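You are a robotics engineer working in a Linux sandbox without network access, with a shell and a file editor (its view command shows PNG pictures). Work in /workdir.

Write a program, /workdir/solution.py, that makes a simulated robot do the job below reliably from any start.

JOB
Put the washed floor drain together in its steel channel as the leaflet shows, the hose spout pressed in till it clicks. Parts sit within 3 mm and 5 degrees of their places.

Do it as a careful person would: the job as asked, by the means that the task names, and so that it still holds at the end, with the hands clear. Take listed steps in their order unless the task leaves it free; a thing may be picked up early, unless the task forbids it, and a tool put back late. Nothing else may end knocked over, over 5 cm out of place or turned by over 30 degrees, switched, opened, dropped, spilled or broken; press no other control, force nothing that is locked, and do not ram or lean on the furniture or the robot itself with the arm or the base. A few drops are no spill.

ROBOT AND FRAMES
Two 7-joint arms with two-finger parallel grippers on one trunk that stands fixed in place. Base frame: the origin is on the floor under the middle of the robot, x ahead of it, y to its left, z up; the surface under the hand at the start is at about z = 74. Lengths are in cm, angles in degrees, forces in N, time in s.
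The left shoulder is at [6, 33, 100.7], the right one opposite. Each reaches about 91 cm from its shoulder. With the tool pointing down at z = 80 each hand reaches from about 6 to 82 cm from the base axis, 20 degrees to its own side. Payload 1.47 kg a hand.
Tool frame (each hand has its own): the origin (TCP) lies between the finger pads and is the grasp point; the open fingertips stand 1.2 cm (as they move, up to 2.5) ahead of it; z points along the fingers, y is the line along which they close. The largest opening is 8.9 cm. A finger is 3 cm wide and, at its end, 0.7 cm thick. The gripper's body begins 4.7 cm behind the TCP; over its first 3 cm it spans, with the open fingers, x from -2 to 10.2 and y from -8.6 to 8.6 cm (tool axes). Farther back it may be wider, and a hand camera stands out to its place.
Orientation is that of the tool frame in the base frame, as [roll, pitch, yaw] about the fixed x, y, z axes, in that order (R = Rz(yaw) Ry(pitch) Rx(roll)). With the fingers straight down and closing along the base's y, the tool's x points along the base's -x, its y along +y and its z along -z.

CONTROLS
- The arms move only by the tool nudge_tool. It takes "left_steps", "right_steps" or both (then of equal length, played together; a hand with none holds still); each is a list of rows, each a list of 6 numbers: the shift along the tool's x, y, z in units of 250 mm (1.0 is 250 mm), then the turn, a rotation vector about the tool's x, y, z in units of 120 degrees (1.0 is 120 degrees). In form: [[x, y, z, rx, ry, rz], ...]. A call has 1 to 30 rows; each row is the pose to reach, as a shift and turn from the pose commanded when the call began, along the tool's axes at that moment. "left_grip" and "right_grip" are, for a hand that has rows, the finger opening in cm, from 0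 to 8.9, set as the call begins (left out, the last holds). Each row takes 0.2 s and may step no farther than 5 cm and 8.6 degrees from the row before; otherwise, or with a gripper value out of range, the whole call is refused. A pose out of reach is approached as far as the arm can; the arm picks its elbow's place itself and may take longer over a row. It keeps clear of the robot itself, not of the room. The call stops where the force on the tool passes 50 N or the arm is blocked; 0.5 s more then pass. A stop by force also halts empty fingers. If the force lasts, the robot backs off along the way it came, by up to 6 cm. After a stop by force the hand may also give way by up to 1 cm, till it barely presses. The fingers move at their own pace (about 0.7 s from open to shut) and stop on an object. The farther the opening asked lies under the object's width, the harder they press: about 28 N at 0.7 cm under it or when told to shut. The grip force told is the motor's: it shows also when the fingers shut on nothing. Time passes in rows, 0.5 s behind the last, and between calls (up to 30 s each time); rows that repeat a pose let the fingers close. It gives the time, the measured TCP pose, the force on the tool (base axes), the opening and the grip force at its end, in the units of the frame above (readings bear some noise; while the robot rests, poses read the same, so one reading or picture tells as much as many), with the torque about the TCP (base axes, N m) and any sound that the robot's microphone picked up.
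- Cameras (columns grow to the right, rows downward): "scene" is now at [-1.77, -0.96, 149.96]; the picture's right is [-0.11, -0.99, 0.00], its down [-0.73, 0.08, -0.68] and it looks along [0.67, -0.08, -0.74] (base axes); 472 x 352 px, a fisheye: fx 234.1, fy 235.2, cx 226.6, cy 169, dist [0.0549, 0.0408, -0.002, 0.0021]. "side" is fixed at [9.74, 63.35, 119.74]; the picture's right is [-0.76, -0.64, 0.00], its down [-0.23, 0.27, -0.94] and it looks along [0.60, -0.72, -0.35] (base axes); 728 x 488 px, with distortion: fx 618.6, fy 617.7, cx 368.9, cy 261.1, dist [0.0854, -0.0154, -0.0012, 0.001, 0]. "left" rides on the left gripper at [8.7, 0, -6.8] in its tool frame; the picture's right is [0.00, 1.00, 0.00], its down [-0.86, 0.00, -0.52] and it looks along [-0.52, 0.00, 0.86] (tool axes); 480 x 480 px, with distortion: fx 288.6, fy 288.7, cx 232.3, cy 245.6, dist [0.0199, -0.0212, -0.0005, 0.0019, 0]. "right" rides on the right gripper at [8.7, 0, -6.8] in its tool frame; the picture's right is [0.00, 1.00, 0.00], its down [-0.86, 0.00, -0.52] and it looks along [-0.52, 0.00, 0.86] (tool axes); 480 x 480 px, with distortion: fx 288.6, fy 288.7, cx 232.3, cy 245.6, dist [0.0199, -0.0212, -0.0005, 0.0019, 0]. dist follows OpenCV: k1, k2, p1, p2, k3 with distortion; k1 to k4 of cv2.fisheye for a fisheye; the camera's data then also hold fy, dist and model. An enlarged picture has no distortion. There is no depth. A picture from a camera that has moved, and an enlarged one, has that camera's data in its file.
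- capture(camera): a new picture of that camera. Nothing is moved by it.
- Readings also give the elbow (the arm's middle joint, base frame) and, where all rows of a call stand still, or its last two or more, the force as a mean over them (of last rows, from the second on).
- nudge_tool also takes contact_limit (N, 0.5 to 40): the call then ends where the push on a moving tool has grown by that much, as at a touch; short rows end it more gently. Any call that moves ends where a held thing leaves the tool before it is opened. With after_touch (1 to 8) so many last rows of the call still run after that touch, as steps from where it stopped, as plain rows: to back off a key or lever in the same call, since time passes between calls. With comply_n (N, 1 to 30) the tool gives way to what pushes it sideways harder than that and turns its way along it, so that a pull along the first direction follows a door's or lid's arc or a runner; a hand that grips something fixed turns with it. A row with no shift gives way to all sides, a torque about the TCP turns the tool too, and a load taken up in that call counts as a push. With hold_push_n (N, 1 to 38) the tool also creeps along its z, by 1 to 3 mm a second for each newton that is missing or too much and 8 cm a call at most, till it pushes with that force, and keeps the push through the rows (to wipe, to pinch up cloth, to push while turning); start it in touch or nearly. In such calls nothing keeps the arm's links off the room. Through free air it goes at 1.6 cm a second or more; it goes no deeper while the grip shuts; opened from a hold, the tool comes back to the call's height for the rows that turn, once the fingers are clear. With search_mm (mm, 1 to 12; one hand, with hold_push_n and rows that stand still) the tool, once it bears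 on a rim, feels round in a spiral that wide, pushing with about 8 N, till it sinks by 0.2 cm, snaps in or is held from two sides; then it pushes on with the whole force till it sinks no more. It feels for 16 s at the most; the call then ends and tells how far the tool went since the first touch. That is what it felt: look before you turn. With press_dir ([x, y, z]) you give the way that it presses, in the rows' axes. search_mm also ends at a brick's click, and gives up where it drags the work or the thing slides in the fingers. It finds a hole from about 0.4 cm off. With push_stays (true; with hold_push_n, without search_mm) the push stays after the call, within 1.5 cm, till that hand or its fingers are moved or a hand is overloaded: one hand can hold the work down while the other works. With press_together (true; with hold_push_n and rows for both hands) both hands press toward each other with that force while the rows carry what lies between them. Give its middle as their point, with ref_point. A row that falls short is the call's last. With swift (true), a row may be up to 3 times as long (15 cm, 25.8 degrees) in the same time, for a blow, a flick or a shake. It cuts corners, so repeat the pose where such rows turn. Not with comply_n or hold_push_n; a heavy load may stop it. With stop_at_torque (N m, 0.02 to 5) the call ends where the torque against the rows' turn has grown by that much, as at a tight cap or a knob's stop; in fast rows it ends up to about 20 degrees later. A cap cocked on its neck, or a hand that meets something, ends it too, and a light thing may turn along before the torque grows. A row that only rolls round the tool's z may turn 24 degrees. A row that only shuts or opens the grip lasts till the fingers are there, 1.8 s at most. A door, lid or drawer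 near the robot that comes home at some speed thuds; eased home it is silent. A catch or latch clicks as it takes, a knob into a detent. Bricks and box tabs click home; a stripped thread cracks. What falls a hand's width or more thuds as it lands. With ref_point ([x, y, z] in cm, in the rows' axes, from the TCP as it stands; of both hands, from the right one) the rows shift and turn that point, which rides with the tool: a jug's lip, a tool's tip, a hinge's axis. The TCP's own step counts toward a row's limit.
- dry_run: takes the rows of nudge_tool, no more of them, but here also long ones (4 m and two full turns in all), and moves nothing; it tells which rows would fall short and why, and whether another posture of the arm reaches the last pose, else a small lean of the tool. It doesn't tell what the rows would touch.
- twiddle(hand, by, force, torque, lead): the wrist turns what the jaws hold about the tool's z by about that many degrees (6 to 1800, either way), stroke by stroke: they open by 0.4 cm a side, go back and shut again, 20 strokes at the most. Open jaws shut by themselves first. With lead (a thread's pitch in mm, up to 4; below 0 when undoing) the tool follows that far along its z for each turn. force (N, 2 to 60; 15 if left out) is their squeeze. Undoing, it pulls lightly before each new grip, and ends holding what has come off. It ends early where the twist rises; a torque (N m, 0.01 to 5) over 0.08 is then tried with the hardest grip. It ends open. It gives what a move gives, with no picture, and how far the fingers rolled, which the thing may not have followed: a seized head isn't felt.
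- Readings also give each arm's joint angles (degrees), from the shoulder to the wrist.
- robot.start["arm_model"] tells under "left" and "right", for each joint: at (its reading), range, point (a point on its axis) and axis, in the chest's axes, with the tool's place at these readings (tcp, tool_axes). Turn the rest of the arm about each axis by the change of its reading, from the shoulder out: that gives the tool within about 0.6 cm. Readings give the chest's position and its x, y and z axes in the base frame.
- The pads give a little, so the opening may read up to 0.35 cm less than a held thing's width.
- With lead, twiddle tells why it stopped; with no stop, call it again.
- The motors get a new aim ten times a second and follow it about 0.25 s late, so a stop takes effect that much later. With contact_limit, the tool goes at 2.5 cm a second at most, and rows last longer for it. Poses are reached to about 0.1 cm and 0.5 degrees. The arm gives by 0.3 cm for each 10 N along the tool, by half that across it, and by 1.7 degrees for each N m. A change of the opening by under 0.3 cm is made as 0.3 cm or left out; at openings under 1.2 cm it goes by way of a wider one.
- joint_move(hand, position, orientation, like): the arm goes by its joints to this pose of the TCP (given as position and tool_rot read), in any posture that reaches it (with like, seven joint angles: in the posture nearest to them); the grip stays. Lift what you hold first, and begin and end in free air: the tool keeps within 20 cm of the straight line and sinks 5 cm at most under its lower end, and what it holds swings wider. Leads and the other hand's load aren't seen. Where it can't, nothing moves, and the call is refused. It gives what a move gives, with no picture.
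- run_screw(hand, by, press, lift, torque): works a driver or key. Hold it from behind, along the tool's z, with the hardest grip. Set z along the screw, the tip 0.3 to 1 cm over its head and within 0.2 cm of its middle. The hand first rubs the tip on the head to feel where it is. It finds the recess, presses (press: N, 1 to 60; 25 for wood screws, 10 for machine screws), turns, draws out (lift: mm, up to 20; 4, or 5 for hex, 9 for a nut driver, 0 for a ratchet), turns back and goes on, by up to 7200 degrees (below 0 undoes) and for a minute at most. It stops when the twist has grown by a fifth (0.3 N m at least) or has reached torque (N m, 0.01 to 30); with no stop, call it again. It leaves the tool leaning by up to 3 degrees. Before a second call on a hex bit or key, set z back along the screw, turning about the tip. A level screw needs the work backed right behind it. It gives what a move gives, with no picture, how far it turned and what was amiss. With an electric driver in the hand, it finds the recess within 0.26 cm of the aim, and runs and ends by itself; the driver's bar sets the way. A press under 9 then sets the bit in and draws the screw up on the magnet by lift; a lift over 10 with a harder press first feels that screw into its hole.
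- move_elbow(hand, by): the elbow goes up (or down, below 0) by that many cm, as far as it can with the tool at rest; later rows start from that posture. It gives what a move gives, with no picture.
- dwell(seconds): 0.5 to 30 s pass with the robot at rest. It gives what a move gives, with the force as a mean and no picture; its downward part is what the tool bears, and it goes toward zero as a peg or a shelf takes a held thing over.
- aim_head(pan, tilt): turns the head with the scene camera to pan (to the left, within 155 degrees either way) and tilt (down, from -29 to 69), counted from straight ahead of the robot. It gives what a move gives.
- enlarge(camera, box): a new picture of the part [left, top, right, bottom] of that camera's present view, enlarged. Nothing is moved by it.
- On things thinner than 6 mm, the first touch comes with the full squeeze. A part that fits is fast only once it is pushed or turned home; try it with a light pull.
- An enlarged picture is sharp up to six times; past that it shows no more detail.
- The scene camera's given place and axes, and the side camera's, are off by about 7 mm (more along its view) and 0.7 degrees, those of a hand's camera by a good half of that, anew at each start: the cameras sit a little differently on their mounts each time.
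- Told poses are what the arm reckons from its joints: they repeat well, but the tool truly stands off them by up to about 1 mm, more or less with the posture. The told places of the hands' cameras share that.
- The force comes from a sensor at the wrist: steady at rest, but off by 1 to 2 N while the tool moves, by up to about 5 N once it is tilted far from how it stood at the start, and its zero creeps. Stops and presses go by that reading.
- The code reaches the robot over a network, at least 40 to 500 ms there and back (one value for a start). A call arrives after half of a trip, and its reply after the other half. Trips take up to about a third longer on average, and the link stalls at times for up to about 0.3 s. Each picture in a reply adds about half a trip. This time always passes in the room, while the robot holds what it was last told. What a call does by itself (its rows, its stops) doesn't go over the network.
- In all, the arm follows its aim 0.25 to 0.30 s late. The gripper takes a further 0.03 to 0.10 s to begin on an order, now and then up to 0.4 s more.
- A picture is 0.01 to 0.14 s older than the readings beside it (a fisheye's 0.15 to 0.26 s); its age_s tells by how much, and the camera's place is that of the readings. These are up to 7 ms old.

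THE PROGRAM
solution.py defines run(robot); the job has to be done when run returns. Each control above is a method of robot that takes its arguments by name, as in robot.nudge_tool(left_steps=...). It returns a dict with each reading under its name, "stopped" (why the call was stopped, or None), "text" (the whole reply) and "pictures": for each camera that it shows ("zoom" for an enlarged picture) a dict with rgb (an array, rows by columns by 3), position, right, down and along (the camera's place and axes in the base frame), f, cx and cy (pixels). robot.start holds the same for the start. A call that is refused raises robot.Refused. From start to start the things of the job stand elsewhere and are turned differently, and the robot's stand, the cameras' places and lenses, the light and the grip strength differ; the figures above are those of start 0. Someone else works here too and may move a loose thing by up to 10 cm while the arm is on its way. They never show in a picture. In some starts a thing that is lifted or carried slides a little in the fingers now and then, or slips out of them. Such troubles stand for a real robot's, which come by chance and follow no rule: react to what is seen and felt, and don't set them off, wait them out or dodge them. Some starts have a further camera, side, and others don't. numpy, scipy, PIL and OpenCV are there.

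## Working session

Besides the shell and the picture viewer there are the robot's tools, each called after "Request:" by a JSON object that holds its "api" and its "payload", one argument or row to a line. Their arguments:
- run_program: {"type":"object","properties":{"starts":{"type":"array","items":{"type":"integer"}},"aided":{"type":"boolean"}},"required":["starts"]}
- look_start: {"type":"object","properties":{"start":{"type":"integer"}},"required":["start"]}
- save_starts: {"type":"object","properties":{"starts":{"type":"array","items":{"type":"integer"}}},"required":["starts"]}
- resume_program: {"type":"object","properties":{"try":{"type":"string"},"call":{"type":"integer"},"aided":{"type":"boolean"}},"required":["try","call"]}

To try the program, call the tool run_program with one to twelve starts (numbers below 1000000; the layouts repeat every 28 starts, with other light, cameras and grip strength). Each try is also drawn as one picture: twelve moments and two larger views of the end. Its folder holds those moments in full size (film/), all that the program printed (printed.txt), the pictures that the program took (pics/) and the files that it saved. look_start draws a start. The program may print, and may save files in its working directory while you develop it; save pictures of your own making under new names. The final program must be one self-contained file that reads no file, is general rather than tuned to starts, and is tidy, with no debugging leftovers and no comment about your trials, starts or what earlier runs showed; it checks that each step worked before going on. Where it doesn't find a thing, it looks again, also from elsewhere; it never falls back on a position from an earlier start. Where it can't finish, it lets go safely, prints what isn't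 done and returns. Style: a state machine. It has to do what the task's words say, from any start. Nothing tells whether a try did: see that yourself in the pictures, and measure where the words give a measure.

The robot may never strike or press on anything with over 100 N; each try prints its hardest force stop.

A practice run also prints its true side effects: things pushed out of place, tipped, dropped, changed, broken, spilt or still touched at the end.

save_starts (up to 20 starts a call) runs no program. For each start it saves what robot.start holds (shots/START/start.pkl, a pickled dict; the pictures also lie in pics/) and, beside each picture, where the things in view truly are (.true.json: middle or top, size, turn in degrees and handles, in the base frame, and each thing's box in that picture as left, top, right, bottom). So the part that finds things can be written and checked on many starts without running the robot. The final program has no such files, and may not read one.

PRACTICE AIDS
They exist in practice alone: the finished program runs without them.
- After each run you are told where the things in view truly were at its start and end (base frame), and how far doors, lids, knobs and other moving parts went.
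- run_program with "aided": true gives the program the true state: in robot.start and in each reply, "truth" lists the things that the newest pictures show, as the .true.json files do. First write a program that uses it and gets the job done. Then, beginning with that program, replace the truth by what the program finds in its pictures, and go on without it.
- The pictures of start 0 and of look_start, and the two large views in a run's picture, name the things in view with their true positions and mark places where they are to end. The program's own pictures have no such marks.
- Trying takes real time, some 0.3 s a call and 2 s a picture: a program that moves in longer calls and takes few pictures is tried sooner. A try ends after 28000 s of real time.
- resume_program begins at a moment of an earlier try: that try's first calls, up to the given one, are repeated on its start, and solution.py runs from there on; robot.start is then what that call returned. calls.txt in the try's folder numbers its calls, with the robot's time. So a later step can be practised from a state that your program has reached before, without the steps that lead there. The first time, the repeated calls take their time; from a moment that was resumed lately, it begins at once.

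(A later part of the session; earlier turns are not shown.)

Request:
{"api": "run_program", "payload": {
  "starts": [59,61,62,63,64,67],
  "aided": true
}}

```text
start 59: the program ran to its end; ended at 2267 s after 958 calls; force stops 0; side effects: none; picture: runs/031_start59/film.png
truly, at the start (base frame, cm): drain channel middle [53.8, 5.3, 79.3], turned -82.0 degrees; drain seal middle [73.5, 2.0, 75.2], turned -59.0 degrees; odour trap middle [51.1, 33.7, 76.7], turned -82.0 degrees; dip tube middle [73.9, 40.6, 76.4], turned -90.0 degrees; hair basket middle [71.1, 30.5, 75.4], turned 67.0 degrees; hair comb middle [58.0, -27.4, 75.1], turned -21.0 degrees; hair comb middle [43.3, -36.8, 75.1], turned -167.0 degrees; drain grate middle [76.8, -36.8, 75.0], turned -82.0 degrees; hose spout middle [63.6, -43.2, 75.8], turned 95.0 degrees
truly, at the end (base frame, cm): drain channel middle [53.8, 5.3, 79.3], turned -82.0 degrees; drain seal middle [53.9, 5.3, 78.9], turned -2.0 degrees; odour trap middle [53.8, 5.3, 78.4], turned -74.0 degrees; dip tube middle [53.9, 5.3, 79.4], turned 173.0 degrees; hair basket middle [53.9, 5.4, 82.5], turned 70.0 degrees; hair comb middle [55.1, -3.4, 82.6], turned -82.0 degrees; hair comb middle [52.7, 14.0, 82.6], turned -82.0 degrees; drain grate middle [53.8, 5.2, 85.0], turned -82.0 degrees; hose spout middle [96.0, -30.1, 75.8], turned -80.0 degrees
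The seal sits within 0.8 mm and 0.4 degrees of its place.
The odour trap sits within 0.5 mm and 0.5 degrees of its place.
SEAT: the dip tube has slipped out of the fingers
The dip tube sits within 0.6 mm and 0.2 degrees of its place.
SEAT: the hair basket has slipped out of the fingers
The hair basket sits within 0.8 mm and 0.6 degrees of its place.
SEAT: the hair comb has slipped out of the fingers
The hair comb sits within 0.7 mm and 0.4 degrees of its place.
SEAT: the hair comb has slipped out of the fingers
The hair comb sits within 0.5 mm and 0.2 degrees of its place.
SEAT: the grate has slipped out of the fingers
The grate sits within 0.9 mm and 0.2 degrees of its place.
HAND_OVER: the hose spout has slipped out of the fingers
HAND_OVER: the hose spout has slipped out of the fingers
PLAN: there is no way to take the hose spout
PLAN: there is no way to take the hose spout
PLAN: there is no way to take the hose spout
PLAN: there is no way to take the hose spout
PLAN: there is no way to take the hose spout
PLAN: there is no way to take the hose spout
PLAN: there is no way to take the hose spout
PLAN: there is no way to take the hose spout
PLAN: there is no way to take the hose spout
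PLAN: there is no way to take the hose spout
PLAN: there is no way to take the hose spout
PLAN: there is no way to take the hose spout
PLAN: there is no way to take the hose spout
PLAN: there is no way to take the hose spout
PLAN: there is no way to take the hose spout
temError: dev abort: there is no way to take the hose spout

real 2185 s, calls 958, pictures 279

start 61: the program ran to its end; ended at 1740 s after 805 calls; force stops 0; side effects: none; picture: runs/031_start61/film.png
truly, at the start (base frame, cm): drain channel middle [49.5, 11.2, 79.3], turned -67.0 degrees; drain seal middle [69.1, 0.6, 75.2], turned -27.0 degrees; odour trap middle [69.7, 16.6, 76.7], turned -130.0 degrees; dip tube middle [65.8, 40.2, 76.4], turned 77.0 degrees; hair basket middle [75.6, 30.1, 75.4], turned -147.0 degrees; hair comb middle [66.1, -15.2, 75.1], turned 59.0 degrees; hair comb middle [76.2, -37.5, 75.1], turned 24.0 degrees; drain grate middle [88.1, -31.0, 75.0], turned 94.0 degrees; hose spout middle [41.0, -33.3, 75.8], turned -178.0 degrees
truly, at the end (base frame, cm): drain channel middle [49.5, 11.2, 79.3], turned -67.0 degrees; drain seal middle [49.6, 11.2, 78.9], turned 23.0 degrees; odour trap middle [49.6, 11.2, 78.3], turned -136.0 degrees; dip tube middle [49.6, 11.2, 79.4], turned 65.0 degrees; hair basket middle [49.6, 11.2, 82.4], turned -150.0 degrees; hair comb middle [46.0, 19.3, 82.6], turned 113.0 degrees; hair comb middle [53.0, 3.1, 82.6], turned 113.0 degrees; drain grate middle [49.6, 11.2, 85.0], turned 113.0 degrees; hose spout middle [49.6, 11.2, 87.7], turned 113.0 degrees
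SEAT: the seal has slipped out of the fingers
PICK: the fingers closed to 1.6 cm on the seal
PICK: the fingers closed to 4.7 cm on the seal
PICK: the seal is not where it was
The seal sits within 0.8 mm and 0.3 degrees of its place.
The odour trap sits within 0.3 mm and 0.5 degrees of its place.
SEAT: the dip tube has slipped out of the fingers
The dip tube sits within 0.7 mm and 0.1 degrees of its place.
SEAT: the hair basket has slipped out of the fingers
The hair basket sits within 0.8 mm and 0.4 degrees of its place.
SEAT: the hair comb has slipped out of the fingers
The hair comb sits within 0.9 mm and 0.7 degrees of its place.
SEAT: the hair comb has slipped out of the fingers
The hair comb sits within 0.9 mm and 1.3 degrees of its place.
SEAT: the grate has slipped out of the fingers
The grate sits within 0.6 mm and 0.5 degrees of its place.
HAND_OVER: the hose spout has slipped out of the fingers
The hose spout sits within 0.4 mm and 0.1 degrees of its place.
The drain is put together.
real 1845 s, calls 805, pictures 238

start 62: the program ran to its end; ended at 1405 s after 601 calls; force stops 0; side effects: none; picture: runs/031_start62/film.png
truly, at the start (base frame, cm): drain channel middle [49.1, 11.7, 79.3], turned -5.0 degrees; drain seal middle [46.7, 26.8, 75.2], turned -129.0 degrees; odour trap middle [74.8, 47.7, 76.7], turned 14.0 degrees; dip tube middle [47.7, 42.3, 76.4], turned 74.0 degrees; hair basket middle [74.8, 16.4, 75.4], turned 48.0 degrees; hair comb middle [45.3, -6.4, 75.1], turned 140.0 degrees; hair comb middle [72.8, 0.5, 75.1], turned -176.0 degrees; drain grate middle [77.5, -16.4, 75.0], turned 9.0 degrees; hose spout middle [63.3, -29.5, 75.8], turned 126.0 degrees
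truly, at the end (base frame, cm): drain channel middle [49.5, 15.2, 79.3], turned -5.0 degrees; drain seal middle [49.5, 15.2, 78.9], turned -120.0 degrees; odour trap middle [49.5, 15.2, 78.3], turned -18.0 degrees; dip tube middle [49.5, 15.2, 79.4], turned 67.0 degrees; hair basket middle [49.5, 15.3, 82.4], turned 66.0 degrees; hair comb middle [40.7, 15.9, 82.6], turned 175.0 degrees; hair comb middle [58.2, 14.4, 82.6], turned 175.0 degrees; drain grate middle [49.5, 15.2, 85.0], turned -5.0 degrees; hose spout middle [49.5, 15.2, 87.7], turned -94.0 degrees
SEAT: the seal has slipped out of the fingers
The seal sits within 0.6 mm and 0.0 degrees of its place.
SEAT: the odour trap has slipped out of the fingers
The odour trap sits within 0.5 mm and 0.3 degrees of its place.
SEAT: the dip tube has slipped out of the fingers
The dip tube sits within 0.8 mm and 0.3 degrees of its place.
SEAT: the hair basket has slipped out of the fingers
The hair basket sits within 1.0 mm and 0.6 degrees of its place.
The hair comb sits within 0.9 mm and 1.0 degrees of its place.
The hair comb sits within 1.1 mm and 1.0 degrees of its place.
SEAT: the grate has slipped out of the fingers
The grate sits within 0.3 mm and 0.5 degrees of its place.
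The hose spout sits within 0.5 mm and 0.1 degrees of its place.
The drain is put together.
real 1473 s, calls 601, pictures 183

start 63: the program ran to its end; ended at 1559 s after 741 calls; force stops 0; side effects: none; picture: runs/031_start63/film.png
truly, at the start (base frame, cm): drain channel middle [61.7, 3.8, 79.3], turned -91.0 degrees; drain seal middle [48.9, 9.4, 75.2], turned 105.0 degrees; odour trap middle [73.2, 30.1, 76.7], turned -139.0 degrees; dip tube middle [64.2, 45.8, 76.4], turned 146.0 degrees; hair basket middle [74.3, 20.7, 75.4], turned 82.0 degrees; hair comb middle [53.3, -17.1, 75.1], turned 94.0 degrees; hair comb middle [45.3, -4.6, 75.1], turned -164.0 degrees; drain grate middle [82.9, -29.5, 75.0], turned -86.0 degrees; hose spout middle [56.3, -26.9, 75.8], turned 108.0 degrees
truly, at the end (base frame, cm): drain channel middle [61.7, 3.8, 79.3], turned -91.0 degrees; drain seal middle [61.7, 3.8, 78.9], turned 33.0 degrees; odour trap middle [61.7, 3.8, 78.3], turned -139.0 degrees; dip tube middle [61.7, 3.8, 79.4], turned 153.0 degrees; hair basket middle [61.8, 3.9, 82.4], turned 156.0 degrees; hair comb middle [61.6, -5.0, 82.6], turned 89.0 degrees; hair comb middle [61.8, 12.6, 82.6], turned -91.0 degrees; drain grate middle [61.6, 3.7, 85.0], turned -91.0 degrees; hose spout middle [61.6, 3.7, 87.7], turned -64.0 degrees
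PICK: the seal has slipped out of the fingers
PICK: the seal has slipped out of the fingers
The seal sits within 0.5 mm and 0.8 degrees of its place.
SEAT: the odour trap has slipped out of the fingers
CHECK: the channel is not where it was
The odour trap sits within 0.5 mm and 0.8 degrees of its place.
SEAT: the dip tube has slipped out of the fingers
CHECK: the channel is not where it was
The dip tube sits within 0.4 mm and 0.4 degrees of its place.
PICK: the hair basket has slipped out of the fingers
PICK: the hair basket has slipped out of the fingers
The hair basket sits within 1.6 mm and 0.2 degrees of its place.
SEAT: the hair comb has slipped out of the fingers
The hair comb sits within 1.2 mm and 0.1 degrees of its place.
SEAT: the hair comb has slipped out of the fingers
The hair comb sits within 1.1 mm and 0.6 degrees of its place.
SEAT: the grate has slipped out of the fingers
The grate sits within 0.9 mm and 0.4 degrees of its place.
The hose spout sits within 0.4 mm and 0.1 degrees of its place.
The drain is put together.
real 1610 s, calls 741, pictures 218

start 64: the program ran to its end; ended at 2016 s after 853 calls; force stops 0; side effects: none; picture: runs/031_start64/film.png
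truly, at the start (base frame, cm): drain channel middle [64.3, -6.5, 79.3], turned -153.0 degrees; drain seal middle [57.7, 12.1, 75.2], turned 127.0 degrees; odour trap middle [62.7, 24.2, 76.7], turned 22.0 degrees; dip tube middle [47.8, 28.4, 76.4], turned 96.0 degrees; hair basket middle [75.0, 14.3, 75.4], turned 2.0 degrees; hair comb middle [64.6, -31.3, 75.1], turned 6.0 degrees; hair comb middle [44.4, -30.7, 75.1], turned -75.0 degrees; drain grate middle [84.2, -37.3, 75.0], turned -143.0 degrees; hose spout middle [48.2, -24.5, 75.8], turned -98.0 degrees
truly, at the end (base frame, cm): drain channel middle [66.0, -9.7, 79.3], turned -153.0 degrees; drain seal middle [66.0, -9.8, 78.9], turned -124.0 degrees; odour trap middle [66.0, -9.7, 78.3], turned 165.0 degrees; dip tube middle [66.0, -9.7, 79.4], turned 14.0 degrees; hair basket middle [66.1, -9.8, 82.4], turned -10.0 degrees; hair comb middle [58.2, -13.7, 82.6], turned 27.0 degrees; hair comb middle [73.9, -5.8, 82.6], turned -153.0 degrees; drain grate middle [66.0, -9.7, 85.0], turned -153.0 degrees; hose spout middle [25.5, 11.2, 75.8], turned 12.0 degrees; floor drain leaflet middle [93.9, 0.0, 87.3], turned -90.0 degrees
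SEAT: the seal has slipped out of the fingers
PICK: the fingers closed to 1.2 cm on the seal
PICK: the fingers closed to 1.6 cm on the seal
The seal sits within 0.5 mm and 0.4 degrees of its place.
SEAT: the odour trap has slipped out of the fingers
The odour trap sits within 0.2 mm and 0.3 degrees of its place.
SEAT: the dip tube has slipped out of the fingers
The dip tube sits within 0.6 mm and 0.5 degrees of its place.
SEAT: the hair basket has slipped out of the fingers
The hair basket sits within 0.4 mm and 0.5 degrees of its place.
The hair comb sits within 1.0 mm and 1.3 degrees of its place.
SEAT: the hair comb has slipped out of the fingers
The hair comb sits within 0.4 mm and 1.2 degrees of its place.
The hair comb sits within 1.1 mm and 2.2 degrees of its place.
PICK: the grate has slipped out of the fingers
RECOVER: the right hand was held up
PICK: the grate has slipped out of the fingers
PICK: the grate has slipped out of the fingers
The grate sits within 0.6 mm and 0.7 degrees of its place.
HAND_OVER: the hose spout has slipped out of the fingers
      ^^^^^^^^^^^^^^^^^^^^^^^^^^^^^^
SystemError: dev abort

real 1981 s, calls 853, pictures 234

start 67: the program ran to its end; ended at 503 s after 186 calls; force stops 0; side effects: none; picture: runs/031_start67/film.png
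truly, at the start (base frame, cm): drain channel middle [58.6, 3.0, 79.3], turned -88.0 degrees; drain seal middle [52.9, 27.5, 75.2], turned 63.0 degrees; odour trap middle [61.8, 36.6, 76.7], turned 26.0 degrees; dip tube middle [73.5, 19.4, 76.4], turned 157.0 degrees; hair basket middle [76.9, -0.2, 75.4], turned 18.0 degrees; hair comb middle [45.0, -0.1, 75.1], turned -24.0 degrees; hair comb middle [52.2, -21.9, 75.1], turned 143.0 degrees; drain grate middle [80.1, -31.0, 75.0], turned -77.0 degrees; hose spout middle [58.8, -43.5, 75.8], turned -60.0 degrees
truly, at the end (base frame, cm): drain channel middle [58.6, 3.0, 79.3], turned -88.0 degrees; drain seal middle [56.4, 11.6, 75.2], turned 112.0 degrees; odour trap middle [61.8, 36.6, 76.7], turned 26.0 degrees; dip tube middle [73.5, 19.4, 76.4], turned 157.0 degrees; hair basket middle [76.9, -0.2, 75.4], turned 18.0 degrees; hair comb middle [45.0, -0.1, 75.1], turned -24.0 degrees; hair comb middle [52.2, -21.9, 75.1], turned 143.0 degrees; drain grate middle [80.1, -31.0, 75.0], turned -77.0 degrees; hose spout middle [58.8, -43.5, 75.8], turned -60.0 degrees
PICK: the seal has slipped out of the fingers
PLAN: there is no way to take the seal
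PLAN: there is no way to take the seal
      ^^^^^^^^^^^^^^^^^^^^^^^^^^^^^^
SystemError: dev abort

real 614 s, calls 186, pictures 49
```

```bash
cd /workdir; ls; ls dev dev/src; wc -l dev/src/*; cat dev/build.sh; ls runs 2>/dev/null | tail
```

```text
dev
ls_truth.py
pics
runs
shots
solution.py
start0
dev:
b2.py
bench.py
build.sh
cams0.pkl
cr.pkl
debug_tail.py
drops.py
drops2.py
e1.py
e2.py
e3.py
e4.py
e5.py
e6.py
e7.py
e8.py
e9.py
edit.py
geo0.py
lib0.py
lib1.py
lib2.py
m1.pkl
m1.py
m1b.pkl
m1b.py
m1c.pkl
m1c.py
m2.py
m3.py
m4.py
m5.py
metro.py
resume.py
s1.py
s2.py
sheet.py
src
src_v1
src_v2
t1.py
t2.py
t3.py
t4.py
t5.py
t6.py
t7.py

dev/src:
10_geometry.py
20_gripper.py
25_parts.py
30_vision.py
40_planning.py
50_hand.py
60_job.py
   247 dev/src/10_geometry.py
    58 dev/src/20_gripper.py
   205 dev/src/25_parts.py
   291 dev/src/30_vision.py
   261 dev/src/40_planning.py
   214 dev/src/50_hand.py
   795 dev/src/60_job.py
  2071 total
#!/bin/sh
# build.sh final | dev [extra.py]
cd /workdir
cat dev/src/*.py > /tmp/solution.py
[ "$1" = dev ] && cat dev/debug_tail.py $2 >> /tmp/solution.py
cp /tmp/solution.py solution.py
python -m pyflakes solution.py 2>/dev/null | head; python -c "import ast;ast.parse(open('solution.py').read())"; wc -l solution.py
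029_start57
029_start58
029_start60
030_start56
031_start59
031_start61
031_start62
031_start63
031_start64
031_start67
```

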